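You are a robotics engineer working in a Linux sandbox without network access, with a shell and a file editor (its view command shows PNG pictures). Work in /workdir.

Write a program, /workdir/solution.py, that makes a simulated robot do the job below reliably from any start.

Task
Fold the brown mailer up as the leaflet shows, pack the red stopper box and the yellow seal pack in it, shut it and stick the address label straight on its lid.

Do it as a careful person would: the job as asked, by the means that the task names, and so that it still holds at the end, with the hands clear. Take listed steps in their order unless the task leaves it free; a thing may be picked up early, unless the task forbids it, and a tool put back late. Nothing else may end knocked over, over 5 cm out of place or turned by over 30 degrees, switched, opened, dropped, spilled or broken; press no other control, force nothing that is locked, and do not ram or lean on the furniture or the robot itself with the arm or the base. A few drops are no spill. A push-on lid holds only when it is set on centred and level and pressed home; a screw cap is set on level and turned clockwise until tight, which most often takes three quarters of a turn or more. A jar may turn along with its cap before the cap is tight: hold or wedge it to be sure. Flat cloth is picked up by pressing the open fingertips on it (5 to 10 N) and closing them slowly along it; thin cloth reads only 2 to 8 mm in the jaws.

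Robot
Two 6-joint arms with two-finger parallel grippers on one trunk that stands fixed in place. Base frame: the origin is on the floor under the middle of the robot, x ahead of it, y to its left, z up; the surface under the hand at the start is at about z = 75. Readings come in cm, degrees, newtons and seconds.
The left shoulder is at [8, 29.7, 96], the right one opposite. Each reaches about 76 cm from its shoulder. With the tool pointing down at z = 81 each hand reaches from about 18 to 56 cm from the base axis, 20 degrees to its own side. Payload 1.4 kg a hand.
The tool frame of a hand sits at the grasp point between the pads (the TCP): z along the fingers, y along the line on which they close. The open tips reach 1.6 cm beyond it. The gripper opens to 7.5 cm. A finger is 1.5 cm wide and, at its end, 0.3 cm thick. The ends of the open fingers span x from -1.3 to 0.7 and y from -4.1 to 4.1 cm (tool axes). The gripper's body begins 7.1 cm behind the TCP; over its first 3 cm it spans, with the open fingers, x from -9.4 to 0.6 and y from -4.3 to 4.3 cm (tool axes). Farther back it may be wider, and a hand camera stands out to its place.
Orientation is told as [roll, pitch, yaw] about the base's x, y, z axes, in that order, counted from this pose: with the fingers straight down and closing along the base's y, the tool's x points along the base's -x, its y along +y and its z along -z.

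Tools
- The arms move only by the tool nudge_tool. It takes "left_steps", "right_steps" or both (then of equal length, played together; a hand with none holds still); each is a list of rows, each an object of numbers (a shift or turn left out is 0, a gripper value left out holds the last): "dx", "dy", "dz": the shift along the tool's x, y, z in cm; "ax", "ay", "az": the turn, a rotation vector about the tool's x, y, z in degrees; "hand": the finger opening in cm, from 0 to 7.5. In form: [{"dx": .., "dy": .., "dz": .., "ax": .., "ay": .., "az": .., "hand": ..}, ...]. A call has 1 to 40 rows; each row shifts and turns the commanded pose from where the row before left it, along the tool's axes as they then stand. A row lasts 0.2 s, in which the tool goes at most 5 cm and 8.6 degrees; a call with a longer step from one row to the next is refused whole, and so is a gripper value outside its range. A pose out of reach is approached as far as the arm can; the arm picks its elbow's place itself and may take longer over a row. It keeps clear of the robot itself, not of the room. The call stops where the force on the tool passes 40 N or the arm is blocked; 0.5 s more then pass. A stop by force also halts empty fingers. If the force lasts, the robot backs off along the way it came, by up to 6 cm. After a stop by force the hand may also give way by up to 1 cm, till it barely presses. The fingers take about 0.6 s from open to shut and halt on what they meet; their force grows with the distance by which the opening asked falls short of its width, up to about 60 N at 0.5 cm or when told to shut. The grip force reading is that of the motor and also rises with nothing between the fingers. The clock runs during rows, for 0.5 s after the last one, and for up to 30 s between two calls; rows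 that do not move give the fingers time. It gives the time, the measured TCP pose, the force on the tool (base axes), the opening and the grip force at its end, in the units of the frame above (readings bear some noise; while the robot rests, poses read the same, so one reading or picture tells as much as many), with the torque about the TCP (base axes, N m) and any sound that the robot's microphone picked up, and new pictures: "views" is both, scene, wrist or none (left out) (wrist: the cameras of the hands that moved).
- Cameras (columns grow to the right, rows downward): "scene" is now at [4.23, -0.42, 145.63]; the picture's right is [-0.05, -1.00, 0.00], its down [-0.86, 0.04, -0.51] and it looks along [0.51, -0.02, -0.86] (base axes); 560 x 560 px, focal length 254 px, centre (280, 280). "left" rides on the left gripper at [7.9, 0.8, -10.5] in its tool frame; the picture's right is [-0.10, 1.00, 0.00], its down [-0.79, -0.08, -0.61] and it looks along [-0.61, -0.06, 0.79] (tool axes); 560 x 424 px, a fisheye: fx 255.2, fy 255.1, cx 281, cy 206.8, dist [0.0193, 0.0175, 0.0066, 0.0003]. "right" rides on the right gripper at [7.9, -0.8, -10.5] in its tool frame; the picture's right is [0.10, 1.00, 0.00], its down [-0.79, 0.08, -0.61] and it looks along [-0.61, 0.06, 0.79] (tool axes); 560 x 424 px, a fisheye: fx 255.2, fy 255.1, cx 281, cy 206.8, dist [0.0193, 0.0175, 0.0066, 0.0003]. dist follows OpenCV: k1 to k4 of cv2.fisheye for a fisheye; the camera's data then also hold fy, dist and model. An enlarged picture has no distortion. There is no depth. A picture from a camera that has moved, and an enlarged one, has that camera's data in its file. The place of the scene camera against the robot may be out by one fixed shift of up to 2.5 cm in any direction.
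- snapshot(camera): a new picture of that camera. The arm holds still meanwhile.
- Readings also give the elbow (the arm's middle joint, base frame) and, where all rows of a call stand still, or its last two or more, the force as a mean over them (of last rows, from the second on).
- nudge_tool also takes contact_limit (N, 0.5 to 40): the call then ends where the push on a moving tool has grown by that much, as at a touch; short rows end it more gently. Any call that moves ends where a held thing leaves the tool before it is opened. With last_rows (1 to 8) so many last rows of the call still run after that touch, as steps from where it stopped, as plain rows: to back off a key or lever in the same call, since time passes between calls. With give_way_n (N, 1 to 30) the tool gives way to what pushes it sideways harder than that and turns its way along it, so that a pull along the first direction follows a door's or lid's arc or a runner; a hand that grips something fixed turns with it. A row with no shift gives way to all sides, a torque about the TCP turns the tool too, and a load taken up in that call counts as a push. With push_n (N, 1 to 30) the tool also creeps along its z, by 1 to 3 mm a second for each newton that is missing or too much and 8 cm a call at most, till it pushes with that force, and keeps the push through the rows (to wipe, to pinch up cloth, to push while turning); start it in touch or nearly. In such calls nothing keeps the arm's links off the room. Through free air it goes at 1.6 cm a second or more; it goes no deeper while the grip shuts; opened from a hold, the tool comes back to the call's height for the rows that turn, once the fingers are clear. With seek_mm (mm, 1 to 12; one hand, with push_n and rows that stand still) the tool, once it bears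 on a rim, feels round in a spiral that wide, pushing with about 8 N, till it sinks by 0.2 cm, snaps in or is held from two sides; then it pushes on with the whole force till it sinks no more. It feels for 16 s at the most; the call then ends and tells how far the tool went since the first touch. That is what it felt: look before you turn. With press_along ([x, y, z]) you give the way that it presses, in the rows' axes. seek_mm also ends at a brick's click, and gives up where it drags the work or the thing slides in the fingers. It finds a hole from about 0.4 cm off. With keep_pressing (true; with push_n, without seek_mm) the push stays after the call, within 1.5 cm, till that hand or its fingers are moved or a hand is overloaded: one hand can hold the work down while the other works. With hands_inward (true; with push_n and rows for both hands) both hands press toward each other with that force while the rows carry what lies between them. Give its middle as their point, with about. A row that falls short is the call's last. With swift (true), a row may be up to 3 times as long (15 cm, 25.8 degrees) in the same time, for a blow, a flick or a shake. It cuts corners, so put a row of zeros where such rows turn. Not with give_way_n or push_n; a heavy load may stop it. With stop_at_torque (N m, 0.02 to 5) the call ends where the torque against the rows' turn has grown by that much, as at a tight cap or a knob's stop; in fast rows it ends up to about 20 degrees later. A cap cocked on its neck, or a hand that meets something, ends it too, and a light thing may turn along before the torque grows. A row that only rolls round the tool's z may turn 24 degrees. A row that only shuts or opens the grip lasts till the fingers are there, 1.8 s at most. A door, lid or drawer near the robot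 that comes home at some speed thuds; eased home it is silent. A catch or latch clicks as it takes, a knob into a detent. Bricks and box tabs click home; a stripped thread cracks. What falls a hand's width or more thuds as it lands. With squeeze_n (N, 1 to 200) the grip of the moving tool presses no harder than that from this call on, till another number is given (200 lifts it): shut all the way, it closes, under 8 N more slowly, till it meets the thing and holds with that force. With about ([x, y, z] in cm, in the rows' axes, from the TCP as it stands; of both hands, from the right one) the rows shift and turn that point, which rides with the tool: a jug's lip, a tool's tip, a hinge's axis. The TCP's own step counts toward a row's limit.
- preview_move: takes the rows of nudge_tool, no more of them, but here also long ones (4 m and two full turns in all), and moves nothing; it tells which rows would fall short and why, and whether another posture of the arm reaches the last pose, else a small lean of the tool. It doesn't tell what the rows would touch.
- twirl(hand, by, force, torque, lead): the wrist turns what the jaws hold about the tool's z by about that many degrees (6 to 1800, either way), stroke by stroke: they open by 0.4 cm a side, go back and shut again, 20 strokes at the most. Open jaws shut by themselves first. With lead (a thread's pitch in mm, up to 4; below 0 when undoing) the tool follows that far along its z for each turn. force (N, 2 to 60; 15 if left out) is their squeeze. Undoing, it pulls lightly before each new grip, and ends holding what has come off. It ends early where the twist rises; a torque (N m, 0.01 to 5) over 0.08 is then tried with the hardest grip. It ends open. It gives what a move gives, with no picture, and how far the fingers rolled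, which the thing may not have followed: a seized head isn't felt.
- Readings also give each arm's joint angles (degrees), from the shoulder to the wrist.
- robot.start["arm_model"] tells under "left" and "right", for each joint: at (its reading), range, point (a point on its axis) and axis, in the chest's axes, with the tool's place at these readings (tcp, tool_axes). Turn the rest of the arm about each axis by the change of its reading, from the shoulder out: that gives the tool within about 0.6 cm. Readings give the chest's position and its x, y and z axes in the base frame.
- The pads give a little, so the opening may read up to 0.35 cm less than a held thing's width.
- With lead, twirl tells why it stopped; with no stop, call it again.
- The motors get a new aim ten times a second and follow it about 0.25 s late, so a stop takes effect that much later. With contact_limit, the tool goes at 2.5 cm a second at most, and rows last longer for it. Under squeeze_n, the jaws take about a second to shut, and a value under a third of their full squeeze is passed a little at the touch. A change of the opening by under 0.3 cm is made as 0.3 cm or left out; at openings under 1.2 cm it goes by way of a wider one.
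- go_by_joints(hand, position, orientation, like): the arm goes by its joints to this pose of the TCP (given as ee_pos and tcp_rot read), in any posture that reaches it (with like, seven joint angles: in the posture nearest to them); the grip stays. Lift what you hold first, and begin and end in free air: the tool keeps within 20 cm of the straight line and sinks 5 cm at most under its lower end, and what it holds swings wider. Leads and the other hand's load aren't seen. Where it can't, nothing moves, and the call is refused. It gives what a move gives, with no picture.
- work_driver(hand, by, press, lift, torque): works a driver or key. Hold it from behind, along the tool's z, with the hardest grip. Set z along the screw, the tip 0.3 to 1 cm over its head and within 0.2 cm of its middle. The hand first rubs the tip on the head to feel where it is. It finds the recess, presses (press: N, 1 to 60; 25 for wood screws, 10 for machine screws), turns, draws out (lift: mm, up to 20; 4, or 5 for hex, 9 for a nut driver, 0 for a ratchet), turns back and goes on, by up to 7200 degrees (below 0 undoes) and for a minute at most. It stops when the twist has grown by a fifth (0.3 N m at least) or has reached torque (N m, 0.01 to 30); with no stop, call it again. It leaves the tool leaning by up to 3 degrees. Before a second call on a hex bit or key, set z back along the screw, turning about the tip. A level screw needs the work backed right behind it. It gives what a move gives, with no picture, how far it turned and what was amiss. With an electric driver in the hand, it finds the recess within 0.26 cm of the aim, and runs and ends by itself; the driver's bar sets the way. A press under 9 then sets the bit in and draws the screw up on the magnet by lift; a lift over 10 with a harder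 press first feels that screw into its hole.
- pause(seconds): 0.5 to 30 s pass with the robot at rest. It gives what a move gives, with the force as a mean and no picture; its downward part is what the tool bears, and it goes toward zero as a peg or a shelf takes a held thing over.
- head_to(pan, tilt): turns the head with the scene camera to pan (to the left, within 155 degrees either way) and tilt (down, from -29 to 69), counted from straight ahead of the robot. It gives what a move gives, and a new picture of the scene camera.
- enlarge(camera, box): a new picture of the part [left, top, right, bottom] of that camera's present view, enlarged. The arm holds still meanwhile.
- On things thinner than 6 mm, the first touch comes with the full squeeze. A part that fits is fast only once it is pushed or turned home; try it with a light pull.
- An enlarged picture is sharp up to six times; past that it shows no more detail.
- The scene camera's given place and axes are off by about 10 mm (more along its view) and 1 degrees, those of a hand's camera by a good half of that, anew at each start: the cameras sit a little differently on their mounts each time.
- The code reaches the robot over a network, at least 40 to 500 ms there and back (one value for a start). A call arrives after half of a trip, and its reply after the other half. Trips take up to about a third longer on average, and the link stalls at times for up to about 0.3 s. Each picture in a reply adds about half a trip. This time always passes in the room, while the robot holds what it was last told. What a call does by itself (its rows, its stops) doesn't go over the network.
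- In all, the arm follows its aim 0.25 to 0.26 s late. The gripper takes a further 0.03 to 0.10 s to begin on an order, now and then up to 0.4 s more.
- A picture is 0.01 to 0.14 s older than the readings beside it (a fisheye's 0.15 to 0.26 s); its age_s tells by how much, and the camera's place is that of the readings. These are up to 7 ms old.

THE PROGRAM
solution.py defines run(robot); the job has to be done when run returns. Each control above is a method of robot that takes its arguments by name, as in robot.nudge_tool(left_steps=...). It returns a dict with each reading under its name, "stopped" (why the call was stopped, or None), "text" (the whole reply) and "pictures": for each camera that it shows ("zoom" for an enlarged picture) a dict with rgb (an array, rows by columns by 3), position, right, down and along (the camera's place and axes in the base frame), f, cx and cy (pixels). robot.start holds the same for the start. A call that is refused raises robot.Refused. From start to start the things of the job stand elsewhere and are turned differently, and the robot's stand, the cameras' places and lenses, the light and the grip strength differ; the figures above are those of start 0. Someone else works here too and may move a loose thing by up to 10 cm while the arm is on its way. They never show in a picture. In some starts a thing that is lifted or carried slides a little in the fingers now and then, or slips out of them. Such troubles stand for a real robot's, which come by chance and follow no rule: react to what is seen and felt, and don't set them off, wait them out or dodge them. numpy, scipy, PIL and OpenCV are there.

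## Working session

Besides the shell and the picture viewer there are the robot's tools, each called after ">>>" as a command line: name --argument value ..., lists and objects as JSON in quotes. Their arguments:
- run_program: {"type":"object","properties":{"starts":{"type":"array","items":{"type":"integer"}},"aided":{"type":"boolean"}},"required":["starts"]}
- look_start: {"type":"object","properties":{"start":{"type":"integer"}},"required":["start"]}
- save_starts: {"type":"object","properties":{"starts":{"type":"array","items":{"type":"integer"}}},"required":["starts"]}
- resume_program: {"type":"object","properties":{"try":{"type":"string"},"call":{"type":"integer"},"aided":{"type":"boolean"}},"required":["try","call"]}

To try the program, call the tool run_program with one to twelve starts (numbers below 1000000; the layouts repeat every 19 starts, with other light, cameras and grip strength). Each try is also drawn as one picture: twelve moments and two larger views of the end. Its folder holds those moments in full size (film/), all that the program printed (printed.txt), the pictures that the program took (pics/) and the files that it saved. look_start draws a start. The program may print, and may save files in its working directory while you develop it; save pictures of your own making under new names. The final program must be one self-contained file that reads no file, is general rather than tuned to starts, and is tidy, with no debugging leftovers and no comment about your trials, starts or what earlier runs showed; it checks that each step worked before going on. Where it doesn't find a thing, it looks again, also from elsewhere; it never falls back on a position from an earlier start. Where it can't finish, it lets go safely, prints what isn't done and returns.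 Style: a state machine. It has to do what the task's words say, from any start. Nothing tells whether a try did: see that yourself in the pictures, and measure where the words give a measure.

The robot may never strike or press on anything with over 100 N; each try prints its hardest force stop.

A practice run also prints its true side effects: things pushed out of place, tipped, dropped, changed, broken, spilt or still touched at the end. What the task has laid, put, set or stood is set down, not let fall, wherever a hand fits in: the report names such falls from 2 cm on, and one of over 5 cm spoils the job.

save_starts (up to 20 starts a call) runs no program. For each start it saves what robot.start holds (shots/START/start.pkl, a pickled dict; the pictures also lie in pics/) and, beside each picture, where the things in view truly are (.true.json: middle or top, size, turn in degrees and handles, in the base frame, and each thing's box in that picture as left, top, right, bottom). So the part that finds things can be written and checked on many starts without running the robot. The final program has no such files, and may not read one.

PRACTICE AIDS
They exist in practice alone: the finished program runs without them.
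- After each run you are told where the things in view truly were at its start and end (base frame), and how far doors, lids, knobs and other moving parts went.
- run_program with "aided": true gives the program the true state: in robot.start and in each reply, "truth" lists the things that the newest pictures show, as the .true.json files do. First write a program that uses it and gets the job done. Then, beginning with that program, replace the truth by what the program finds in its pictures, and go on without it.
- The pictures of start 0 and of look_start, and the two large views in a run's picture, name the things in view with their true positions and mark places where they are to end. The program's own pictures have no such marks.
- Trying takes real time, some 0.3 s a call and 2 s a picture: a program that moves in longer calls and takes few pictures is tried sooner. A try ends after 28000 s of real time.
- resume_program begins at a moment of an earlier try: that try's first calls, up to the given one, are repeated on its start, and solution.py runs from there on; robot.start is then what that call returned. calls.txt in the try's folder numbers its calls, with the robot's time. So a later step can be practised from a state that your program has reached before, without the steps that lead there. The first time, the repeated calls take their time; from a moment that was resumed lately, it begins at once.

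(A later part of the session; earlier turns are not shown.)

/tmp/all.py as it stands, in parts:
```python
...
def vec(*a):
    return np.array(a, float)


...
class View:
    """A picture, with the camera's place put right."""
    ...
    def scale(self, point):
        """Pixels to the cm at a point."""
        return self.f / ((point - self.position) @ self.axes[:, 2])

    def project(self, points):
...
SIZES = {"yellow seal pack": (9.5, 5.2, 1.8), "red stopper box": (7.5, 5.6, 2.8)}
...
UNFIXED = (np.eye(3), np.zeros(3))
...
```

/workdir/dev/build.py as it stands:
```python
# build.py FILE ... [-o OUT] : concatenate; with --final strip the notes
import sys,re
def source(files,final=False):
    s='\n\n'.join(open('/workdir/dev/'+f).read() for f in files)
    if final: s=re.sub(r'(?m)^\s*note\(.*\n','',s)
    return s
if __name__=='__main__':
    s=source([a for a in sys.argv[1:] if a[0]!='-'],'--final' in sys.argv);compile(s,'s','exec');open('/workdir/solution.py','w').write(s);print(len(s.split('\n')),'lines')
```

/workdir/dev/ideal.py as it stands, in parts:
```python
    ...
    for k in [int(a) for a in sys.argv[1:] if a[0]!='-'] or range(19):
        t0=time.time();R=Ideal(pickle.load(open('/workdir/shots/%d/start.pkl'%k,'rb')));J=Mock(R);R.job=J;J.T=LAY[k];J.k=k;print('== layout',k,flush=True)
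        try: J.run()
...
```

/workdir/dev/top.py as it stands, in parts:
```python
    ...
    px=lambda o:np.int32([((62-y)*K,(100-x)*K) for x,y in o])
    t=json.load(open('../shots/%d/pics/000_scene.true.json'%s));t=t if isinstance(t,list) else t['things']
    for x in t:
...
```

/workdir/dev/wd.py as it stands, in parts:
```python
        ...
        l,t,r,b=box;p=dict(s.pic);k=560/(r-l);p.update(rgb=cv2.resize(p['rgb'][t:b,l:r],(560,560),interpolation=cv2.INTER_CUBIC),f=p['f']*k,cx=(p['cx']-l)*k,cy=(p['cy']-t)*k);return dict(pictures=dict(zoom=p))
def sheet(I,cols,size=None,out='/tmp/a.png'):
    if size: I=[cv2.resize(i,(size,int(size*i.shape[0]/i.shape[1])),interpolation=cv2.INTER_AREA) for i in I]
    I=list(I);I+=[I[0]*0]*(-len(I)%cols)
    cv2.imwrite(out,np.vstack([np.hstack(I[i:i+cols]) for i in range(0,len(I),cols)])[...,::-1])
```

```bash
cd /workdir/dev; sed -n 1,400p fin/g_job.py
```

```text
def both(crease, value):
    return {f"{hand} {crease}": value for hand in SIDE}


def flap(hand, outer, top, inner):
    return {f"{hand} outer wall": outer, f"{hand} wall top": top, f"{hand} inner wall": inner}


OPEN_BOX = {"front wall": 90, "back wall": 90, **both("front ear", 90), **both("back ear", 90),
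            **flap("left", 90, 90, 90), **flap("right", 90, 90, 90)}
UNSEEN = ground((20, -60), (80, 60), 2, FEEDER[2] + 0.5).reshape(-1, 3)


class Bench:
    """What the robot knows of the work before it, and the skills that the steps share."""

    def __init__(self, robot):
        self.arms = Arms(robot)
        self.eyes = Eyes(self.arms)
        self.shape = self.room = self.zone = self.load = None
        self.items, self.stations, self.moved = {}, {}, set()

    @property
    def place(self):
        return vec(*self.shape.origin[:2], heading(self.shape.M[:, 0]))

    def side(self, hand):
        return Side(hand, self.shape.origin, self.shape.M)

    def angle(self, crease):
        return self.shape.angles.get(crease, 0)

    def card(self):
        return card_points(self.shape.angles)

    def expect(self, angles=(), place=None):
        """Note what a move should have done to the mailer."""
        x, y, yaw = self.place if place is None else place
        self.shape = Shape(vec(x, y, TABLE), turn(EZ, yaw), {**self.shape.angles, **dict(angles)})

    def look(self, ranges=()):
        """See where the mailer is, and how the creases stand that may be anywhere within ranges."""
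        ranges, points, fits = dict(ranges), put(self.card(), self.place), []
        low, high = points.min(0), points.max(0)
        for reach in (3, 12):
            view = self.eyes.close((low + high) / 2, (high - low).max() + 3 * reach + 4)
            shape = fit(view, self.shape, ranges, reach)[1]
            fits.append((share_met(view, shape), shape))
            if fits[-1][0] > 0.5:
                break
        share, shape = max(fits, key=lambda result: result[0])
        note("  look", share, vec(*shape.origin[:2], heading(shape.M[:, 0])), *[f"{n} {shape.angles[n]:.0f}" for n in ranges])
        if share < 0.3:
            raise Trouble("the mailer does not look as it should")
        self.expect({name: shape.angles[name] for name in ranges}, vec(*shape.origin[:2], heading(shape.M[:, 0])))

    def confirm(self):
        """With a hand about to touch it, make sure that the mailer is still where it was."""
        before = self.place
        self.look()
        if not near(self.place, before, (1.2, 1.2, 4)):
            raise Trouble("the mailer has been moved")

    def find(self, name):
        known = self.items.get(name)
        item = known and self.eyes.item_near(name, self.shape, known.place)
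        item = item or self.eyes.search(self.eyes.find_item, name, self.shape)
        if not item:
            raise Trouble(f"did not find the {name}")
        self.items[name] = item
        return item

    def obstacles(self, but=None):
        if self.room is None:
            return UNSEEN
        things = [item_points(item) for name, item in self.items.items() if name != but]
        return np.vstack([put(self.card(), self.place), self.room.fixed] + things)

    def travel(self, hand, pose, *more, want=3.0, but=None):
        self.arms.go(hand, *self.arms.way_to(hand, pose, self.obstacles(but), want), *more)

    def work(self, hand, strokes):
        for speed, way in strokes:
            self.arms.go(hand, *way, speed=speed)

    def reach(self, hand, strokes, confirm=False):
        """Go through free air to where the strokes begin, and make them."""
        (speed, way), *rest = strokes
        if confirm or speed < 3:
            self.travel(hand, way[0])
            if confirm:
                self.confirm()
            self.work(hand, [(speed, way[1:])] * (len(way) > 1) + rest)
        else:
            self.travel(hand, *way)
            self.work(hand, rest)

    def together(self, strokes):
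        """Both hands go to where their strokes begin, and make them in step."""
        for hand in SIDE:
            self.travel(hand, strokes[hand][0][1][0])
        self.confirm()
        for (speed, left), (_, right) in zip(strokes["left"], strokes["right"]):
            self.arms.move({"left": left, "right": right}, speed)

    def park(self, *hands):
        for hand in hands or SIDE:
            if np.linalg.norm(self.arms.aim(hand).p - parking(hand).p) > 0.1:
                self.travel(hand, parking(hand))
            self.arms.anchor(hand)

    def check_hold(self, hand):
        if not 0.08 < self.arms.opening(hand) < 1.5:
            raise Trouble(f"the {hand} hand has no hold on the card")

    def take(self, hand, grip, squeeze=200, confirm=True):
        """Grip an upright part of the mailer from above. Gives the hand's pose."""
        self.reach(hand, [(3, from_above(grip))], confirm)
        self.arms.grip(hand, 0, squeeze)
        self.check_hold(hand)
        return opened(self.arms.pose(hand), 0)

    def release(self, hand, up=8.0, back=0.0):
        """Ease off, open the fingers and draw them away."""
        pose = self.arms.pose(hand)
        self.arms.go(hand, pose, speed=1)
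        self.arms.grip(hand, 3)
        self.arms.go(hand, shifted(backed(pose, back), up * EZ), speed=2)

    def lift_off(self, hand, up=9.0):
        pose = self.arms.pose(hand)
        self.arms.go(hand, pose, shifted(pose, up * EZ), speed=2)

    def carry(self, hand, goal):
        aim = self.arms.aim(hand)
        self.arms.go(hand, *[carried(aim, self.place, place) for place in between(self.place, goal)[1:]], speed=1.5)
        self.expect(place=goal)
        self.check_hold(hand)

    def haul(self, hand, grip, goal, squeeze=200):
        """Take hold of the mailer and slide it to goal. The hand keeps its hold."""
        places = [] if near(self.place, goal, (1, 1, 3)) else self.room.path(self.card(), self.place, goal, hand, grip)
        self.take(hand, grip, squeeze)
        for place in places:
            self.carry(hand, place)
        self.look()
        for _ in range(2):
            if near(self.place, goal, (1, 1, 3)):
                break
            self.carry(hand, goal)
            self.look()

    def pick(self, name, hand, grasp):
        item = self.items[name]
        pose = taking(grasp, item.place)
        self.travel(hand, shifted(pose, 4.5 * EZ))
        slack = self.arms.settle(hand, pose.p + 4.5 * EZ)
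        self.arms.go(hand, shifted(pose, slack), speed=1)
        if self.arms.pose(hand).p[2] > pose.p[2] + 1.3:
            raise Trouble(f"a finger came down on something beside the {name}")
        self.arms.settle(hand, pose.p, 1)
        self.arms.grip(hand, 0, 25)
        if abs(self.arms.opening(hand) + 0.15 - item.size[1]) > 0.6:
            raise Trouble(f"did not get the {name} squarely")
        self.load = name, hand, grasp
        self.arms.go(hand, opened(shifted(pose, 5.5 * EZ), 0), speed=1)

    def check_load(self):
        name, hand, _ = self.load
        if self.arms.opening(hand) < self.items[name].size[1] - 1:
            self.load = None
            raise Trouble(f"the {name} slipped out of the fingers")

    def set_down(self, place, heights, floor=0.0):
        """Lower the carried item onto place, by way of these heights, and open the fingers."""
        name, hand, grasp = self.load
        self.check_load()
        slack = self.arms.settle(hand, setting(grasp, place, heights[0]).p)
        for height in heights[1:]:
            pose = setting(grasp, place, height)
            self.arms.go(hand, shifted(pose, slack), speed=1)
            if self.arms.pose(hand).p[2] > pose.p[2] + 1.3:
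                self.arms.go(hand, setting(grasp, place, heights[0]), speed=1)
                raise Trouble(f"the {name} met something on its way down")
        self.check_load()
        self.arms.settle(hand, setting(grasp, place, floor + 0.05).p, 2)
        self.arms.grip(hand, min(7.5, self.items[name].size[1] + (0.7 if floor else 2)))
        self.items[name], self.load = self.items[name]._replace(place=place), None

    def set_on_table(self, place):
        name, hand, grasp = self.load
        self.travel(hand, setting(grasp, place, 5.5), want=5.5, but=name)
        self.set_down(place, (5.5, 0.7))
        self.arms.go(hand, shifted(self.arms.aim(hand), 5.5 * EZ), speed=1.5)

    def packing_points(self, name):
        """What will stand in the way when that item is taken to be packed."""
        others = [item_points(item) for other, item in self.items.items() if other != name]
        return np.vstack([put(card_points(OPEN_BOX), self.stations["lid"])] + others)

    def put_aside(self, name, busy):
        """Move an item off the busy points, to where it is easy to take. Tells whether there was a way to."""
        item = self.items[name]
        choice = find_grasp(self.room, item, self.obstacles(name), GRASPS, SIDE)
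        busy = np.vstack([busy] + [item_points(thing) for other, thing in self.items.items() if other != name])
        place = choice and spare_place(self.room, item, *choice, busy, self.packing_points(name))
        note("aside", name, choice, item.place, place)
        if place is None:
            return False
        self.pick(name, *choice)
        self.set_on_table(place)
        self.moved.add(name)
        self.park()
        return True

    def clear(self, places):
        """Put aside the items that lie where the mailer will pass."""
        busy = np.vstack([self.zone, sweep(self.card()[::3], [self.place, *places])])
        tree = cKDTree(busy[:, :2])
        for name in SIZES:
            if tree.query(item_points(self.find(name))[:, :2])[0].min() < (0.3 if name in self.moved else 1.5):
                self.put_aside(name, busy)

    def let_go(self):
        """After trouble: put back what is carried, free the fingers and take the hands away."""
        def free(hand):
            pose, opening = self.arms.pose(hand), self.arms.opening(hand)
            if np.linalg.norm(pose.p - parking(hand).p) > 3:
                self.arms.go(hand, pose, speed=1)
                self.arms.grip(hand, min(7.5, opening + 2 * (opening > 0.05)))
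                self.arms.go(hand, backed(pose, 3), shifted(backed(pose, 5), 4 * EZ), speed=1)

        steps = [lambda: self.load and self.set_on_table(self.items[self.load[0]].place)]
        steps += [functools.partial(step, hand) for step in (free, self.park) for hand in ("right", "left")]
        for step in steps:
            try:
                step()
            except Trouble as trouble:
                print("While letting go:", trouble)
        self.load = None


class Job(Bench):
    """The state machine.

    A state starts with the hands parked. It looks whether its step is done and, if so, gives the next state.
    If not, it does the step and gives itself, so that the result is checked.
    """

    def __init__(self, robot):
        super().__init__(robot)
        self.visits, self.latched = Counter(), set()

    def run(self):
        state = self.survey
        while state:
            self.visits[state] += 1
            note("==", state.__name__, self.visits[state], "t", self.arms.now["time"])
            if self.visits[state] > self.TRIES.get(state.__name__, 6):
                steps = list(self.LEFT_TO_DO)
                print("Not done:", "; ".join(self.LEFT_TO_DO[step] for step in steps[steps.index(state.__name__):]))
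                return
            try:
                self.park()
                state = state()
            except Trouble as trouble:
                print(f"Trouble in {state.__name__}: {trouble}")
                note("TROUBLE", trouble)
                self.let_go()

    TRIES = {"survey": 3, "fold_back_ears": 14, "fold_front_ears": 7, "pack": 10}
    LEFT_TO_DO = {
        "survey": "finding the things", "fold_back_ears": "the back ears", "raise_front_wall": "the front wall",
        "fold_front_ears": "the front ears", "roll_left_side": "the back and left walls",
        "roll_right_side": "the right wall", "pack": "packing", "shut_lid": "shutting the lid", "stick_label": "the label"}

    def survey(self):
        """Find everything, get cameras and hands to agree, and choose where each step is done."""
        self.room = None
        for self.eyes.gaze in GAZES:
            self.eyes.wide()
            self.shape = self.eyes.find_blank()
            if self.shape:
                break
        else:
            raise Trouble("did not find the flat mailer")
        sightings = {hand: self.sight(hand) for hand in SIDE}
        self.confirm()
        self.expect(place=self.place + self.eyes.calibrate(sightings))
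        label = self.eyes.search(self.eyes.find_label)
        if label is None:
            raise Trouble("did not find the label")
        self.room = self.eyes.map_room(self.shape, [self.find(name) for name in SIZES], label)
        self.plan()
        return self.fold_back_ears

    def sight(self, hand):
        seen = []
        for spot, lean in POSTURES:
            if len(seen) < 3:
                self.travel(hand, Side.of(hand, np.zeros(3)).tip(spot, lean))
                seen += filter(None, [self.eyes.sight(hand, self.shape)])
        self.park(hand)
        if len(seen) < 2:
            raise Trouble(f"the {hand} hand's camera did not see the mailer")
        return seen

    def plan(self):
        half_done = card_points({**OPEN_BOX, **flap("right", 0, 0, 0)})[::3]
        wishes = {"front wall": ((43, 2, 0), FLAT, front_wall_needs),
                  "front ears": ((37, 0, 0), FLAT, front_ears_needs),
                  "lid": ((43, 7, 0), card_points(OPEN_BOX)[::3], lid_needs)}
        self.stations = {name: self.room.station(*wish) for name, wish in wishes.items()}
        self.stations["left side"] = self.room.station(self.stations["front ears"] + (3, 0, 0), FLAT, left_side_needs)
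        self.stations["right side"] = self.room.station(self.stations["lid"], half_done, right_side_needs)
        note("stations", *self.stations.values())
        scoop = poses_of(side_scoop(Side.of("left", self.stations["left side"])))
        places = [self.stations[name] for name in ("front wall", "front ears", "left side")]
        self.zone = np.vstack([sweep(FLAT, places), put(half_done, self.stations["right side"]),
                               [pose.p + vec(x, 1, 0) for pose in scoop for x in (-1, 2, 5)]])

    def fold_back_ears(self):
        self.look(both("back ear", (0, 110)))
        flat = [hand for hand in SIDE if self.angle(hand + " back ear") < 74]
        if not flat:
            return self.raise_front_wall
        for hand, lean in itertools.product(flat, (4, 14)):
            if self.room.allows(back_ear_needs(hand, lean, self.place)):
                self.clear([self.place])
                self.fold_back_ear(hand, lean)
                return self.fold_back_ears
        goal = self.room.station((35, 2, 0), FLAT, both_ears_needs)
        hand = OTHER[flat[0]]
        if len(flat) == 1 and self.room.admits(hand, ear_grip(self.side(hand))):
            self.clear([goal])
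            self.haul(hand, ear_grip(self.side(hand)), goal)
            self.release(hand)
        else:
            pair, goal = shoves(self.room, self.place, goal)[0]
            note("shove", pair, goal)
            self.clear([goal])
            self.together({hand: peg_shove(hand, pair, self.place, goal) for hand in SIDE})
            self.expect(place=goal)
        return self.fold_back_ears

    def fold_back_ear(self, hand, lean):
        ear, holder = hand + " back ear", OTHER[hand]
        self.reach(holder, ear_hold(self.side(holder), lean), confirm=True)
        self.look()
        for drag in (5, 6.5, 8):
            if self.angle(ear) < 8:
                self.reach(hand, ear_lift(self.side(hand), lean, drag))
                self.expect({ear: 10})
                self.look({ear: (0, 35)})
        if self.angle(ear) < 8:
            raise Trouble(f"the {ear} did not come up")
        self.reach(hand, ear_fold(self.side(hand), lean))
        self.expect({ear: 88})
        self.lift_off(holder)

    def raise_front_wall(self):
        self.look({"front wall": (0, 110)})
        wall = self.angle("front wall")
        if wall > (84.5 if self.visits[self.raise_front_wall] < 4 else 80):
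            return self.fold_front_ears
        station, start = self.stations["front wall"], wall
        if wall < 15 or not self.room.allows(front_wall_needs(self.place)):
            self.clear([station])
            self.haul("left", ear_grip(self.side("left")), station)
            if wall < 15:
                self.scoop_front_wall()
            self.release("left")
        self.reach("left", base_hold(self.side("left")))
        self.look({"front wall": (0, 45)} if wall < 15 else ())
        strokes = wall_fold(self.side("right"), 22 if wall < 15 else max(start, 36), wall > 70)
        (self.work if wall < 15 else self.reach)("right", strokes)
        self.expect({"front wall": 88, **both("front ear", -20)})
        self.lift_off("left", 11)
        self.park()
        self.look(both("front ear", (-50, 10)))
        return self.raise_front_wall

    def scoop_front_wall(self):
        """The left hand tips the blank up by its ear, so that a finger of the right one gets under the front wall."""
        above, under = wall_scoop(self.side("right"))
        level = self.arms.aim("left")
        self.reach("right", [above])
        self.arms.go("left", nose_up(self.side("left"), level), speed=0.6)
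        self.work("right", [under])
        self.arms.go("left", level, speed=0.6)
        self.expect({"front wall": 22}, self.place + (1, 0, 0))

    def fold_front_ears(self):
        self.look(both("front ear", (-50, 110)))
        open_ears = [hand for hand in SIDE if self.angle(hand + " front ear") < 70]
        if not open_ears:
            return self.roll_left_side
        hand = open_ears[0]
        ear, holder, station = hand + " front ear", OTHER[hand], self.stations["front ears"]
        self.clear([station])
```

```bash
cd /workdir/dev; sed -n 401,740p fin/g_job.py; cat fin/z_dev.py fin/z_run.py
```

```text
        self.haul(holder, ear_grip(self.side(holder), 25 if hand == "left" else 8), station)
        strokes = front_ear_fold(self.side(hand), max(10, self.angle(ear)))
        self.reach(hand, strokes[:2])
        self.check_hold(hand)
        self.work(hand, strokes[2:])
        self.expect({ear: 86})
        self.release(holder)
        return self.fold_front_ears

    def side_is_done(self, hand, more=()):
        self.look({**dict(more), **flap(hand, (0, 92), (0, 95), (-10, 110))})
        if hand in self.latched and self.angle(hand + " outer wall") > 80:
            self.expect({**flap(hand, 90, 90, 90), hand + " front ear": 90, hand + " back ear": 90})
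            return True
        self.latched.discard(hand)
        return False

    def roll_left_side(self):
        if self.side_is_done("left", {"back wall": (0, 95)}):
            return self.roll_right_side
        self.clear([self.stations["left side"]])
        self.raise_back_wall()
        self.roll_side("left", 15)
        self.release("right")
        return self.roll_left_side

    def raise_back_wall(self):
        """The left hand starts the back wall by its ear; the right one takes over and holds it upright."""
        first = self.angle("back wall") < 22
        if first:
            station = self.stations["front ears"]
            if not near(self.place, station, (1.5, 2.5, 7)):
                self.haul("left", ear_grip(self.side("left")), station)
                self.release("left")
            side = self.side("left")
            grip = self.take("left", ear_grip(side, -2))
            self.arms.go("left", *[back_wall_at(side, grip, 0, angle) for angle in (0, 15, 38)], speed=0.8)
            self.expect({"back wall": 37})
            self.look({"back wall": (15, 50)})
        side, start = self.side("right"), self.angle("back wall")
        grip = self.take("right", ear_grip(side, start - 36, start), confirm=not first)
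        self.arms.go("right", back_wall_at(side, grip, start, start), speed=0.8)
        if first:
            self.release("left", 0, 7)
            self.arms.go("left", Pose(self.arms.aim("left").p + side.along(-3, -10, 3), self.side("left").tool(0, 10, 20)))
        slide, aim = np.clip(self.stations["left side"][0] - self.place[0], 0, 4), 88
        steps = zip(np.linspace(start, aim, 5), np.linspace(0, slide, 5))
        self.arms.go("right", *[back_wall_at(side, grip, start, angle, 4, shift) for angle, shift in steps], speed=0.8)
        self.expect({"back wall": 87}, self.place + (0.8 * slide, 0, 0))
        for tolerance in (1.5, 2, 2.5, 3.5):
            self.check_hold("right")
            self.look({"back wall": (65, 98)})
            if abs(self.angle("back wall") - 88) < tolerance:
                return
            aim += 88 - self.angle("back wall")
            self.arms.go("right", back_wall_at(side, grip, start, aim, 5, slide), speed=0.8)
        raise Trouble("the back wall did not come upright")

    def roll_right_side(self):
        if self.side_is_done("right"):
            self.expect(OPEN_BOX)
            return self.pack
        self.haul("left", wall_grip(self.side("left")), self.stations["right side"], 25)
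        self.roll_side("right", 20)
        self.release("left", 7)
        return self.roll_right_side

    def roll_side(self, hand, tilt):
        """With the other hand holding the mailer: roll a side flap over the ears and seat its tabs."""
        holder, outer, clicks = OTHER[hand], hand + " outer wall", self.arms.clicks
        if self.angle(outer) > 80:
            last = side_roll(self.side(hand))[0][1][-1]
            self.reach(hand, [(1.5, [shifted(last, 7 * EZ), last])])
        else:
            above, under = side_scoop(self.side(hand))
            level, flat = self.arms.aim(holder), self.angle(outer) < 25
            self.reach(hand, [above])
            if flat:
                self.arms.go(holder, leaned(self.side(holder), level, tilt), speed=0.6)
            self.work(hand, [under])
            if flat:
                self.arms.go(holder, level, speed=0.6)
                self.expect({outer: 17})
                self.look({outer: (0, 35)})
            self.work(hand, side_roll(self.side(hand)))
            self.expect({**flap(hand, 90, 92, 55), hand + " front ear": 90, hand + " back ear": 90})
            self.look({hand + " wall top": (0, 100), hand + " inner wall": (0, 100)})
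            if self.angle(hand + " wall top") + self.angle(hand + " inner wall") < 70:
                raise Trouble(f"the {hand} flap did not roll over")
        self.work(hand, side_clinch(self.side(hand)))
        self.expect(flap(hand, 90, 80, 100))
        self.seat_tabs(hand, clicks)
        self.arms.grip(hand, 2.2)
        side = self.side(hand)
        self.arms.go(hand, palm(side, 0, 2.2, 2.5), opened(wall_grip(side), 2.2), speed=1)
        self.arms.go(hand, opened(shifted(wall_grip(side), 7 * EZ), 3), speed=2)
        if self.arms.clicks > clicks:
            self.latched.add(hand)
            self.expect(flap(hand, 90, 90, 90))

    def seat_tabs(self, hand, clicks):
        """Press the wall's top with the jaws lightly shut, till its tabs click into their slots."""
        for force in (13, 16, 20):
            self.look()
            side = self.side(hand)
            self.arms.grip(hand, 0, 5)
            self.arms.go(hand, palm(side, 4), palm(side, force), speed=0.4)
            if self.arms.clicks == clicks:
                rocked = [swung(palm(side, force), side.at(0, 9.5, 7.5), turn(side.M @ EX, a)) for a in (4, -4, 0)]
                self.arms.go(hand, *rocked, speed=0.3)
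            if self.arms.clicks > clicks:
                return
            self.arms.go(hand, opened(self.arms.pose(hand), 0), speed=1)
            self.arms.grip(hand, 0)

    def pack(self):
        self.look()
        if not near(self.place, self.stations["lid"], (2, 2.5, 6)):
            self.haul("left", wall_grip(self.side("left")), self.stations["lid"], 25)
            self.release("left", 7)
            return self.pack
        for name, v in SEATS.items():
            item = self.find(name)
            u_low, v_low, _ = self.side("left").local(put(corners(item.size), item.place)).min(0)
            u_high, v_high, _ = self.side("left").local(put(corners(item.size), item.place)).max(0)
            inside = abs(u_low + u_high) < 10 and abs(v_low + v_high) < 16
            note("seat", name, vec(u_low, u_high, v_low, v_high))
            if inside and u_low > -5.4 and -8.2 < v_low and v_high < (8.2 if v > 0 else 0.4):
                continue
            choice = find_grasp(self.room, item, self.obstacles(name), PACKING)
            if choice:
                self.put_in(name, choice[1], v)
            elif inside:
                continue
            elif not self.put_aside(name, put(self.card(), self.place)):
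                raise Trouble(f"found no way to take the {name}")
            return self.pack
        return self.shut_lid

    def put_in(self, name, grasp, v):
        self.pick(name, "left", grasp)
        way = packing_way(grasp, self.place, v)
        self.travel("left", way[0], want=5.5, but=name)
        self.check_load()
        self.look()
        self.arms.go("left", *packing_way(grasp, self.place, v), speed=2)
        self.set_down(vec(*put(vec(0.4, v, 0), self.place)[:2], self.place[2]), (9.2, 5, 1.1), CARD)
        out = shifted(self.arms.aim("left"), self.side("left").along(-1, -0.4 * np.sign(v), 10))
        self.arms.go("left", out, speed=1.2)
        self.arms.go("left", shifted(out, self.side("left").along(-3.5, 16 - v, 2)))

    def shut_lid(self):
        self.look({"lid": (-10, 95), "tuck flap": (-15, 100), **both("lid wing", (-5, 95))})
        lid = self.angle("lid")
        if lid > 84:
            self.expect({"lid": 90, "tuck flap": 90, **both("lid wing", 90)})
            return self.stick_label
        if lid > 58:
            raise Trouble("the tuck flap is outside the front wall")
        if lid < 18 or min(self.angle(hand + " lid wing") for hand in SIDE) < 70:
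            self.fold_wings()
        elif lid < 40:
            self.lower_lid()
        if self.angle("lid") < 36:
            raise Trouble("the lid did not stay down")
        holder = self.side("left")
        self.reach("left", brace(holder))
        self.crease_tuck(holder)
        self.tuck_in(holder)
        return self.shut_lid

    def fold_wings(self):
        lid = max(self.angle("lid"), -4)
        self.together({hand: wing_fold(self.side(hand), min(self.angle(hand + " lid wing"), 65), lid) for hand in SIDE})
        for hand in SIDE:
            self.check_hold(hand)
        self.expect({"lid": 47, "tuck flap": -5, **both("lid wing", 90)})
        self.arms.go("right", wing_grip(self.side("right"), 95, 49, down=5))
        self.leave_wing("left")
        self.lower_lid(held=True)

    def leave_wing(self, hand):
        pose = self.arms.pose(hand)
        self.arms.go(hand, pose)
        self.arms.grip(hand, 1.5)
        self.arms.go(hand, backed(pose, 5.5), speed=1)
        self.arms.go(hand, shifted(backed(pose, 5.5), self.side(hand).along(3, 5, 3)))

    def lower_lid(self, held=False):
        """A fingertip bends the lid down so far that it springs back to half shut."""
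        self.look({"lid": (15, 60)})
        side, lid = self.side("left"), self.angle("lid")
        self.reach("left", [(3, [on_lid(side, lid, gap=4), on_lid(side, lid, gap=1)]), (0.6, [on_lid(side, lid, 2.5)])])
        if held:
            self.leave_wing("right")
        goal, force = 66, 4
        for _ in range(2):
            steps = zip(np.linspace(lid, goal, 4), np.linspace(2.5, force, 4))
            self.arms.go("left", *[on_lid(side, *step) for step in steps], speed=0.8)
            for _ in range(3):
                u, _, z = side.local(self.arms.point("left", LID_TOUCH)) - HINGE
                short = goal - 1 - np.degrees(np.arctan2(-u, z))
                note("lid short", short, force)
                if not 2.5 < short < 30:
                    break
                force += short / 3
                self.arms.go("left", on_lid(side, goal, force), speed=0.5)
            self.arms.go("left", *[on_lid(side, goal, force)] * 3, on_lid(side, goal), on_lid(side, 42, gap=2), speed=1)
            self.expect({"lid": 44, "tuck flap": 0})
            self.look({"lid": (15, 60)})
            side, lid = self.side("left"), self.angle("lid")
            if lid > 41:
                break
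            goal += min(10, 47 - lid)

    def braced(self, holder, stroke, pushes):
        """The right hand makes a stroke while the left one pushes back on the lid's hinge."""
        self.arms.move({"right": stroke[1], "left": [bracing(holder, push) for push in pushes]}, stroke[0])

    def crease_tuck(self, holder):
        self.look({"lid": (30, 58)})
        if self.angle("tuck flap") < 8:
            strokes = tuck_start(self.side("right"), self.angle("lid"), self.angle("tuck flap"))
            self.reach("right", strokes[:2])
            self.check_hold("right")
            self.work("right", strokes[2:])
            self.expect({"lid": 45, "tuck flap": 12})
            self.look({"lid": (30, 58), "tuck flap": (0, 30)})
        for _ in range(3):
            if self.angle("tuck flap") > 42:
                return
            approach, fold, away = tuck_fold(self.side("right"), self.angle("lid"), self.angle("tuck flap"))
            self.reach("right", [approach])
            self.braced(holder, fold, (2.5, 3.5, 4))
            self.braced(holder, away, (2, 1.5))
            self.expect({"lid": 44, "tuck flap": 50})
            self.look({"lid": (25, 62), "tuck flap": (0, 75)})
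        if self.angle("tuck flap") <= 42:
            raise Trouble("the tuck flap did not take a crease")

    def tuck_in(self, holder):
        """Push the tuck flap under, take that corner between the fingers and lead it down behind the front wall."""
        side, start, extra = self.side("right"), np.clip(self.angle("lid"), 40, 48), np.zeros(3)

        def lag(lid):
            """How far the near finger is off its spot on the flap; the force is put right by that."""
            tip = side.local(self.arms.point("right", side.finger(-1, self.arms.opening("right"))))
            off = (tuck_spot(lid) - tip) * (1, 0, 1)
            extra[:] += np.clip(off, -1.5, 1.5) * (1.07, 0, 2.67) * (np.abs(off) > 0.25)
            note("lag", lid, off, extra)
            return off

        def corner(lid, opening, down=0.0):
            force = TUCK_PUSH * slant(lid + TUCKED + 90) + down * slant(lid + 90) + extra
            return near_finger(side, tuck_spot(lid), 32 + (lid - start) / 2, opening, force)

        approach, under = tuck_under(side, self.angle("lid"), self.angle("tuck flap"), start)
        self.reach("right", [approach])
        self.braced(holder, under, np.linspace(2, 4, 6))
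        for _ in range(4):
            if lag(start) @ slant(start + TUCKED + 90) < 0.5:
                break
            self.arms.go("right", corner(start, 5.6), speed=0.5)
        else:
            raise Trouble("the tuck flap did not go under the lid")
        span = 3.8 / np.sin(np.radians(122 - start)) + 0.2
        self.arms.go("right", *[corner(start, opening) for opening in (5.2, span + 0.4, span)], speed=0.5)
        lag(start)
        for step in range(1, 9):
            lid = min(start + 7 * step, 67)
            self.arms.go("right", corner(lid, span, min(3, 1.5 * step)), speed=0.5)
            if lag(lid)[2] > -0.5 and lid == 67:
                break
        over, home = lid_home(side, 67)
        self.braced(holder, over, (1, 0))
        self.work("right", [home])
        self.expect({"lid": 90, "tuck flap": 90})
        self.arms.go("left", bracing(holder, None, 1), bracing(holder, None, 2, 8), speed=1.5)
        self.lift_off("right", 8)

    def stick_label(self):
        self.look({"lid": (60, 95)})
        if self.angle("lid") < 84:
            return self.shut_lid
        (u, v, askew), overlap = self.eyes.label_at(put(vec(0, -1.75, 7.5), self.place), self.shape.M)
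        note("on lid", u, v, askew, overlap)
        if overlap > 0.7 and self.visits[self.stick_label] > 1:
            print(f"Done. The label lies {abs(askew):.0f} degrees off straight.")
            return None
        held = self.take_label()
        lay = label_lay(self.place, held)
        self.work("right", lay[:2])
        left = self.side("left")
        first = dab(left, 2, -0.5)
        self.reach("left", [(3, [shifted(first[0], 4.5 * EZ), first[0]]), (0.6, first[1:])])
        self.work("right", lay[2:])
        self.park("right")
        spots = ((0, -1.75), (-3.2, 0.2), (-3.2, -3.7), (0, -3.7), (3.2, -3.7), (3.2, 0.2))
        self.arms.go("left", first[1], first[0], speed=1)
        for spot in spots:
            above, on, pressing = dab(left, *spot)
            self.arms.go("left", above, speed=2)
            self.arms.go("left", on, pressing, pressing, on, above, speed=0.7)
        self.lift_off("left", 6)
        return self.stick_label

    def take_label(self):
        """Peel the label off its feeder and bring it over the lid. Gives how it sits in the fingers."""
        label = self.eyes.search(self.eyes.find_label)
        if label is None:
            raise Trouble("did not find the label")
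        for joints, azimuth, pitch in itertools.product((6, 2), (35, 28, 42, 20, 50), (20, 28, 35, 12)):
            pinch, held = label_pinch(label, azimuth, pitch)
            strokes = label_take(label, pinch)
            poses = poses_of(strokes + label_lay(self.place, held)) + [label_shown(self.place, held)]
            if all(self.room.admits("right", pose, -0.6, joints) for pose in poses):
                break
        else:
            raise Trouble("cannot reach the label")
        note("label grasp", azimuth, pitch, joints)
        self.reach("right", strokes[:2])
        self.arms.settle("right", pinch.p, 2)
        self.arms.grip("right", 0, 15)
        self.work("right", strokes[2:])
        self.look()
        self.travel("right", label_shown(self.place, held), want=8)
        M = self.arms.pose("right").R @ held.axes
        (u, v, askew), overlap = self.eyes.label_at(self.arms.point("right", TIP) - M @ held.tip, M)
        note("in hand", u, v, askew, overlap)
        if overlap < 0.5:
            raise Trouble("the label is not in the fingers")
        if overlap < 0.75:
            return held
        return Held(held.axes @ turn(EZ, askew), (held.tip - vec(u, v, 0)) @ turn(EZ, askew))


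def run(robot):
    job = Job(robot)
    job.run()
import pickle as _pickle, time as _time
_LOG = []
def note(*a):
    def f(x):
        if isinstance(x, (float, np.floating)): return '%.2f' % x
        if isinstance(x, np.ndarray): return str(np.round(x, 1).tolist()).replace(' ', '')
        return str(x)
    print(len(_LOG), *map(f, a), file=open('log.txt', 'a'))
class Logged:
    def __init__(s, robot):
        s.robot = robot; s.start = robot.start; s.Refused = robot.Refused; s.last = dict(robot.start); s.said = {}
    def __getattr__(s, name):
        def call(**k):
            r = getattr(s.robot, name)(**k); s.last.update(r)
            keep = {a: b for a, b in s.last.items() if a not in ('text', 'arm_model', 'heard', 'pictures', 'truth') and 'reach' not in a}
            keep.update({a: b for a, b in r.items() if a != 'text'})
            _LOG.append((name, k, keep))
            for a, b in r.items():
                if (a in ('heard', 'stopped') and b) or 'out of reach' in a: note('  !!', a, str(b)[:170])
            for h in SIDE:
                if h + '_steps' in k:
                    p, R = vec(*r[h + '_ee_pos']), from_rpy(r[h + '_tcp_rot'])
                    note('   .', h[0], 't%.0f' % r['time'], 'tip', p + R @ TIP, 'F', vec(*r[h + '_ft_force']), 'o', r[h + '_opening'])
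            if name == 'enlarge':
                out = []
                for t in [t for t in r.get('truth', []) if 'centre' in t]:
                    n = t['name'].replace('brown mailer', '').strip().replace('left ', 'L').replace('right ', 'R').replace('front ', 'f').replace('back ', 'b').replace(' wall', '').replace('lid wing', 'wing').replace(' flap', '')
                    v = round(t['now']) if 'now' in t else '%s %s %s' % (str(t['centre']).replace(' ', ''), t['yaw'] + (90 if n in ('', 'address label') else 0), t['tilt'])
                    if s.said.get(n, 0) != v: out.append('%s %s' % (n[:6] or 'M', v))
                    s.said[n] = v
                if out: note('  T', '; '.join(out))
            return r
        return call
def save_log(): _pickle.dump(_LOG, open('log.pkl', 'wb'))
_CFG = dict(stop=None, troubles=4, resume=None, until=1500)
#CFG
class _Halt(Exception): pass
_STATES, _note, _JOB = {}, note, []
def _snap(j):
    a, e = j.arms, j.eyes
    return dict(shape=j.shape and (j.shape.origin, j.shape.M, dict(j.shape.angles)), room=j.room and (j.room.outline, j.room.fixed), zone=j.zone,
                items={n: tuple(i) for n, i in j.items.items()}, stations=dict(j.stations), moved=set(j.moved), latched=set(j.latched),
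                skew=dict(a.skew), offset=dict(a.offset), told={h: tuple(p) for h, p in a.told.items()}, unsure=set(a.unsure), fix=e.fix, tint=e.tint, gaze=e.gaze,
                now={k: v for k, v in a.now.items() if k not in ('pictures', 'truth', 'text')})
def _restore(j, d):
    a, e = j.arms, j.eyes
    j.shape = Shape(*d['shape']); j.room = Room(a, *d['room']); j.zone = d['zone']; j.items = {n: Item(*i) for n, i in d['items'].items()}
    j.stations, j.moved, j.latched = d['stations'], d['moved'], d['latched']; a.skew, a.offset, a.unsure = d['skew'], d['offset'], d['unsure']
    a.told = {h: Pose(*p) for h, p in d['told'].items()}; e.fix, e.tint, e.gaze = d['fix'], d['tint'], d['gaze']; a.now.update(d['now'])
def note(*a):
    _note(*a)
    if a[0] == '==':
        _STATES[len(_LOG)] = a[1], _snap(_JOB[0]); _pickle.dump(_STATES, open('states.pkl', 'wb'))
        if a[1] == _CFG['stop'] or a[4] > _CFG['until']: raise _Halt
    if a[0] == 'TROUBLE':
        _CFG['troubles'] -= 1
        if _CFG['troubles'] <= 0: raise _Halt
def run(robot):
    robot = Logged(robot); keep = None
    if _CFG['resume']:
        name, keep = _pickle.load(open('/workdir/runs/%s/states.pkl' % _CFG['resume'][0], 'rb'))[_CFG['resume'][1]]
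        robot.start = {**keep['now'], **robot.start}; robot.last = dict(robot.start)
    job = Job(robot); _JOB.append(job)
    if keep:
        _restore(job, keep); job.eyes.wide()
        def survey(): return getattr(job, name)
        job.survey = survey
    try: job.run()
    except _Halt: pass
    finally: save_log()
```

```bash
cd /workdir; ls shots | tr '\n' ' '; echo; ls runs | tail -26 | tr '\n' ' '; echo; ls shots/$(ls shots | head -1) shots/$(ls shots | head -1)/pics; cat dev/rp.py; cat dev/rm.py | head -50; python - <<'E'
import json,glob
f=sorted(glob.glob('/workdir/shots/*/pics/*scene*.true.json'))[0]
print(open(f).read()[:1500])
E
```

```text
0 1 10 104 109 11 111 12 123 13 14 142 15 16 17 18 2 28 3 33 35 4 47 5 52 54 6 66 7 71 73 8 85 9 90 92 
037_start6 038_start16 039_start1 039_start11 039_start12 039_start14 039_start15 039_start17 039_start2 039_start3 039_start6 039_start7 039_start8 039_start9 040_start19 040_start20 040_start21 040_start23 040_start24 040_start25 040_start27 040_start29 040_start31 040_start32 040_start34 040_start36 
shots/0:
pics
start.pkl

shots/0/pics:
000_left.json
000_left.png
000_left.true.json
000_right.json
000_right.png
000_right.true.json
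000_scene.json
000_scene.png
000_scene.true.json
# replay a logged run's survey offline: python rp.py RUN...
import sys,pickle,time,traceback;sys.path.insert(0,'/workdir/dev')
from build import source
_src=source(['fin/%s.py'%f for f in 'a_core b_shape c_arms d_plan e_eyes f_moves g_job'.split()]);open('/tmp/all.py','w').write(_src);exec(compile(_src,'/tmp/all.py','exec'))
def fmt(a): return ' '.join('%.2f'%x if isinstance(x,(float,np.floating)) else str(np.round(x,1).tolist()).replace(' ','') if isinstance(x,np.ndarray) else str(x) for x in a)
SHOW=('stations','TROUBLE','item','label','calibrated')
def note(*a):
    if a[0] in SHOW: print('    ',fmt(a)[:150])
class Replay:
    class Refused(Exception): pass
    def __init__(s,L,i=0): s.L=L;s.i=i;s.start=dict(L[max(i-1,0)][2])
    def __getattr__(s,name):
        def call(**k):
            if name in('nudge_tool','go_by_joints'):
                j=s.i
                while j<len(s.L) and s.L[j][0] in('nudge_tool','go_by_joints'): j+=1
                s.i=j;return {**s.L[j-1][2],'stopped':None}
            for j in range(s.i,len(s.L)):
                n,a,r=s.L[j]
                if n==name and (n!='enlarge' or abs(np.array(a['box'])-k['box']).max()<14) and (n=='enlarge' or a==k):
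                    if j<s.i+3: s.i=j+1
                    return r
            if name=='enlarge':
                p=dict([r for n,a,r in s.L[:s.i] if n=='head_to'][-1]['pictures']['scene']);l,t,r,b=k['box'];q=560/(r-l);print('     (upscaled)')
                p.update(rgb=cv2.resize(p['rgb'][t:b,l:r],(560,560),interpolation=cv2.INTER_CUBIC),f=p['f']*q,cx=(p['cx']-l)*q,cy=(p['cy']-t)*q);return dict(pictures=dict(zoom=p))
            return [r for n,a,r in s.L[:s.i] if n==name][-1]
        return call
def survey(run):
    L=pickle.load(open('/workdir/runs/%s/log.pkl'%run,'rb'));J=Job(Replay(L));J.park()
    try: J.survey()
    except Trouble as t: print('     TROUBLE',t)
    return J,L
if __name__=='__main__':
    ROOMS=pickle.load(open('/workdir/dev/rooms.pkl','rb'))
    for run in sys.argv[1:]:
        print(run);t=time.time();J,L=survey(run);print('     %.0fs'%(time.time()-t))
        if J.room: ROOMS[int(run.split('start')[1])%19]=(J.room.outline,J.room.fixed)
    pickle.dump(ROOMS,open('/workdir/dev/rooms.pkl','wb'))
# room maps from real logs: python rm.py RUNGLOB...
exec(open('/workdir/dev/wd.py').read())
import os
I=[];QUIET=1;ROOMS=pickle.load(open('/workdir/dev/rooms.pkl','rb'))
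def wides2(globs):
    out=[]
    for g in globs:
      for d in sorted(glob.glob('/workdir/runs/'+g)):
        if not os.path.exists(d+'/log.pkl'): continue
        L=pickle.load(open(d+'/log.pkl','rb'));hs=[r for n,k,r in L if n=='head_to']
        r=hs[min(2,len(hs)-1)]
        out.append((int(d.split('start')[1])%19,r['pictures']['scene'],{t['name']:t for t in r['truth']},r))
    return out
for k,pic,T,r in wides2([a for a in sys.argv[1:] if a[0]!='-']):
    t0=time.time();E=Eyes(Arms(Fake(r,pic)));E.wide();B=E.find_blank();m=T['brown mailer']
    if B is None: print(k,'NO BLANK');continue
    e0=np.r_[B.origin[:2]-m['centre'][:2],wrap(heading(B.M[:,0])-m['yaw']-90)]
    E.correct(turn(EZ,-e0[2]),B.origin,vec(*m['centre'][:2],75));B=Shape(vec(*m['centre'][:2],75),turn(EZ,m['yaw']+90),{})
    items={n:E.find_item(n,B) for n in SIZES};lab=E.find_label();out=[]
    for n,it in items.items(): out.append(None if it is None else (np.round(np.r_[it.place[:2]-T[n]['centre'][:2],wrap(2*(it.place[2]-T[n]['yaw']))/2],1).tolist(),it.size[2]))
    l=T['address label'];out.append(None if lab is None else np.round(np.r_[lab[:2]-l['centre'][:2],wrap(lab[2]-l['yaw']-90)],1).tolist())
    room=E.map_room(B,[i for i in items.values() if i],lab);ROOMS[k]=(room.outline,room.fixed)
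    print(k,np.round(e0,1),*out,np.round(room.outline[[0,2]].ravel()),'%.1fs'%(time.time()-t0))
    V=E.overview;X,Y=np.meshgrid(np.arange(100,10,-.33),np.arange(62,-75,-.33),indexing='ij');im=V.sample(pic['rgb'],np.stack([X,Y,X*0+75],-1));px=lambda p:(int((62-p[1])/.33),int((100-p[0])/.33))
    cv2.rectangle(im,px(room.outline[0]),px(room.outline[2]),(0,255,0))
    for p in room.fixed: cv2.circle(im,px(p),1,(0,0,255) if p[2]<80 else (255,0,255),-1)
    cv2.putText(im,str(k),(3,20),0,.7,(255,255,0),2);I.append(im)
sheet(I,4,400)
if '-s' in sys.argv: pickle.dump(ROOMS,open('/workdir/dev/rooms.pkl','wb'))
{"time_s": 0.0, "things": [{"name": "brown mailer", "centre": [40.1, 8.4, 75.1], "size": [19.6, 12.3, 0.3], "yaw": -108.0, "tilt": 0, "foot_top_z": [75.0, 75.3], "box": [205, 276, 277, 325]}, {"name": "red stopper box", "centre": [49.1, 37.3, 76.4], "size": [7.5, 5.6, 2.8], "yaw": -15.0, "tilt": 0, "foot_top_z": [75.0, 77.8], "box": [138, 265, 161, 290]}, {"name": "brown mailer inside", "top": [40.5, 8.3, 75.3], "size": [15.2, 9.6], "yaw": -108.0}, {"name": "yellow seal pack", "centre": [61.6, 29.8, 75.9], "size": [9.5, 5.2, 1.8], "yaw": -156.0, "tilt": 0, "foot_top_z": [75.0, 76.8], "box": [175, 234, 194, 260]}, {"name": "address label", "centre": [45.8, -37.6, 82.5], "size": [6.0, 8.5, 0.0], "yaw": -66.0, "tilt": 0, "foot_top_z": [82.4, 82.6], "box": [378, 265, 396, 279]}, {"name": "brown mailer left front ear", "centre": [34.9, 23.0, 75.1], "handles": [[35.9, 25.0, 75.1]], "moves": "turns", "axis": [0.95, -0.31, 0.0], "pivot": [33.8, 20.4, 75.1], "now": -0.0, "shut_open": [90.0, 0.0], "box": [182, 306, 206, 330]}, {"name": "brown mailer right front ear", "centre": [27.2, -0.3, 75.1], "handles": [[26.9, -2.5, 75.1]], "moves": "turns", "axis": [-0.95, 0.31, 0.0], "pivot":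 [27.9, 2.4, 75.1], "now": -0.0, "shut_open": [90.0, 0.0], "box": [259, 325, 283, 348]}, {"name": "brown mailer right wall top", "centre": [34.8, -8.0, 75.1], "moves": "turns", "axis": [-0.95, 0.31, 0.0], "pivot": [34.9, -7.7, 75.1], "now": 0.0, "shut_open": [90.0, 0.0]}, {"name": "brown mailer right outer w
```

```bash
cd /workdir/dev; cat wd.py | head -40; cat > /tmp/i1.py <<'E'
exec(open('/workdir/dev/wd.py').read())
import json,os
I=[]
def crop(pic,T,k):
    V=View(pic,UNFIXED);out=[]
    for n in SIZES:
        if n not in T: out.append(np.zeros((110,110,3),np.uint8));continue
        c=V.project(vec(*T[n]['centre']));h=int(11*V.scale(vec(*T[n]['centre'])))
        M=np.float32([[55/h,0,55-c[0]*55/h],[0,55/h,55-c[1]*55/h]])
        out.append(cv2.warpAffine(pic['rgb'],M,(110,110),flags=cv2.INTER_CUBIC))
    im=np.hstack(out);cv2.putText(im,str(k),(2,12),0,.45,(0,0,255),1);return im
for d in sorted(glob.glob('/workdir/shots/*'),key=lambda s:(int(s.split('/')[-1])%19,s)):
    s=pickle.load(open(d+'/start.pkl','rb'));T={t['name']:t for t in json.load(open(d+'/pics/000_scene.true.json'))['things']}
    I.append(crop(s['pictures']['scene'],T,d.split('/')[-1]))
for d in sorted(glob.glob('/workdir/runs/040*')):
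    L=pickle.load(open(d+'/log.pkl','rb'));hs=[r for n,k,r in L if n=='head_to'];r=hs[min(1,len(hs)-1)]
    I.append(crop(r['pictures']['scene'],{t['name']:t for t in r['truth']},'r'+d.split('start')[1]))
rows=[np.hstack(I[i:i+6]) for i in range(0,48,6)]
cv2.imwrite('/tmp/a.png',np.vstack(rows)[...,::-1])
E
rm -f /tmp/a.png; python /tmp/i1.py
```

```text
# wide pictures of run 032/033 with truth; Replay = fake arms that emulate zooms by upscaling
import pickle,glob,sys,time;sys.path.insert(0,"/workdir/dev")
from build import source
exec(source(['fin/a_core.py','fin/b_shape.py','fin/c_arms.py','fin/d_plan.py','fin/e_eyes.py']))
QUIET=0
def note(*a):
    if not QUIET: print('   ',*['%.2f'%x if isinstance(x,float) else np.round(x,1) if isinstance(x,np.ndarray) else x for x in a])
NOFIX=(np.eye(3),np.zeros(3))
def wides():
    out=[]
    for d in sorted(glob.glob('/workdir/runs/032*')):
        L=pickle.load(open(d+'/log.pkl','rb'));r=[r for n,k,r in L if n=='head_to'][0]
        out.append((int(d.split('start')[1])%19,r['pictures']['scene'],{t['name']:t for t in r['truth']},r))
    return out
class Fake:
    Refused=KeyError
    def __init__(s,r,pic): s.start=r;s.pic=pic;s.queue=[]
    def head_to(s,**k): return dict(pictures=dict(scene=s.pic))
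    def enlarge(s,camera,box):
        if s.queue: return s.queue.pop(0)
        l,t,r,b=box;p=dict(s.pic);k=560/(r-l);p.update(rgb=cv2.resize(p['rgb'][t:b,l:r],(560,560),interpolation=cv2.INTER_CUBIC),f=p['f']*k,cx=(p['cx']-l)*k,cy=(p['cy']-t)*k);return dict(pictures=dict(zoom=p))
def sheet(I,cols,size=None,out='/tmp/a.png'):
    if size: I=[cv2.resize(i,(size,int(size*i.shape[0]/i.shape[1])),interpolation=cv2.INTER_AREA) for i in I]
    I=list(I);I+=[I[0]*0]*(-len(I)%cols)
    cv2.imwrite(out,np.vstack([np.hstack(I[i:i+cols]) for i in range(0,len(I),cols)])[...,::-1])
```

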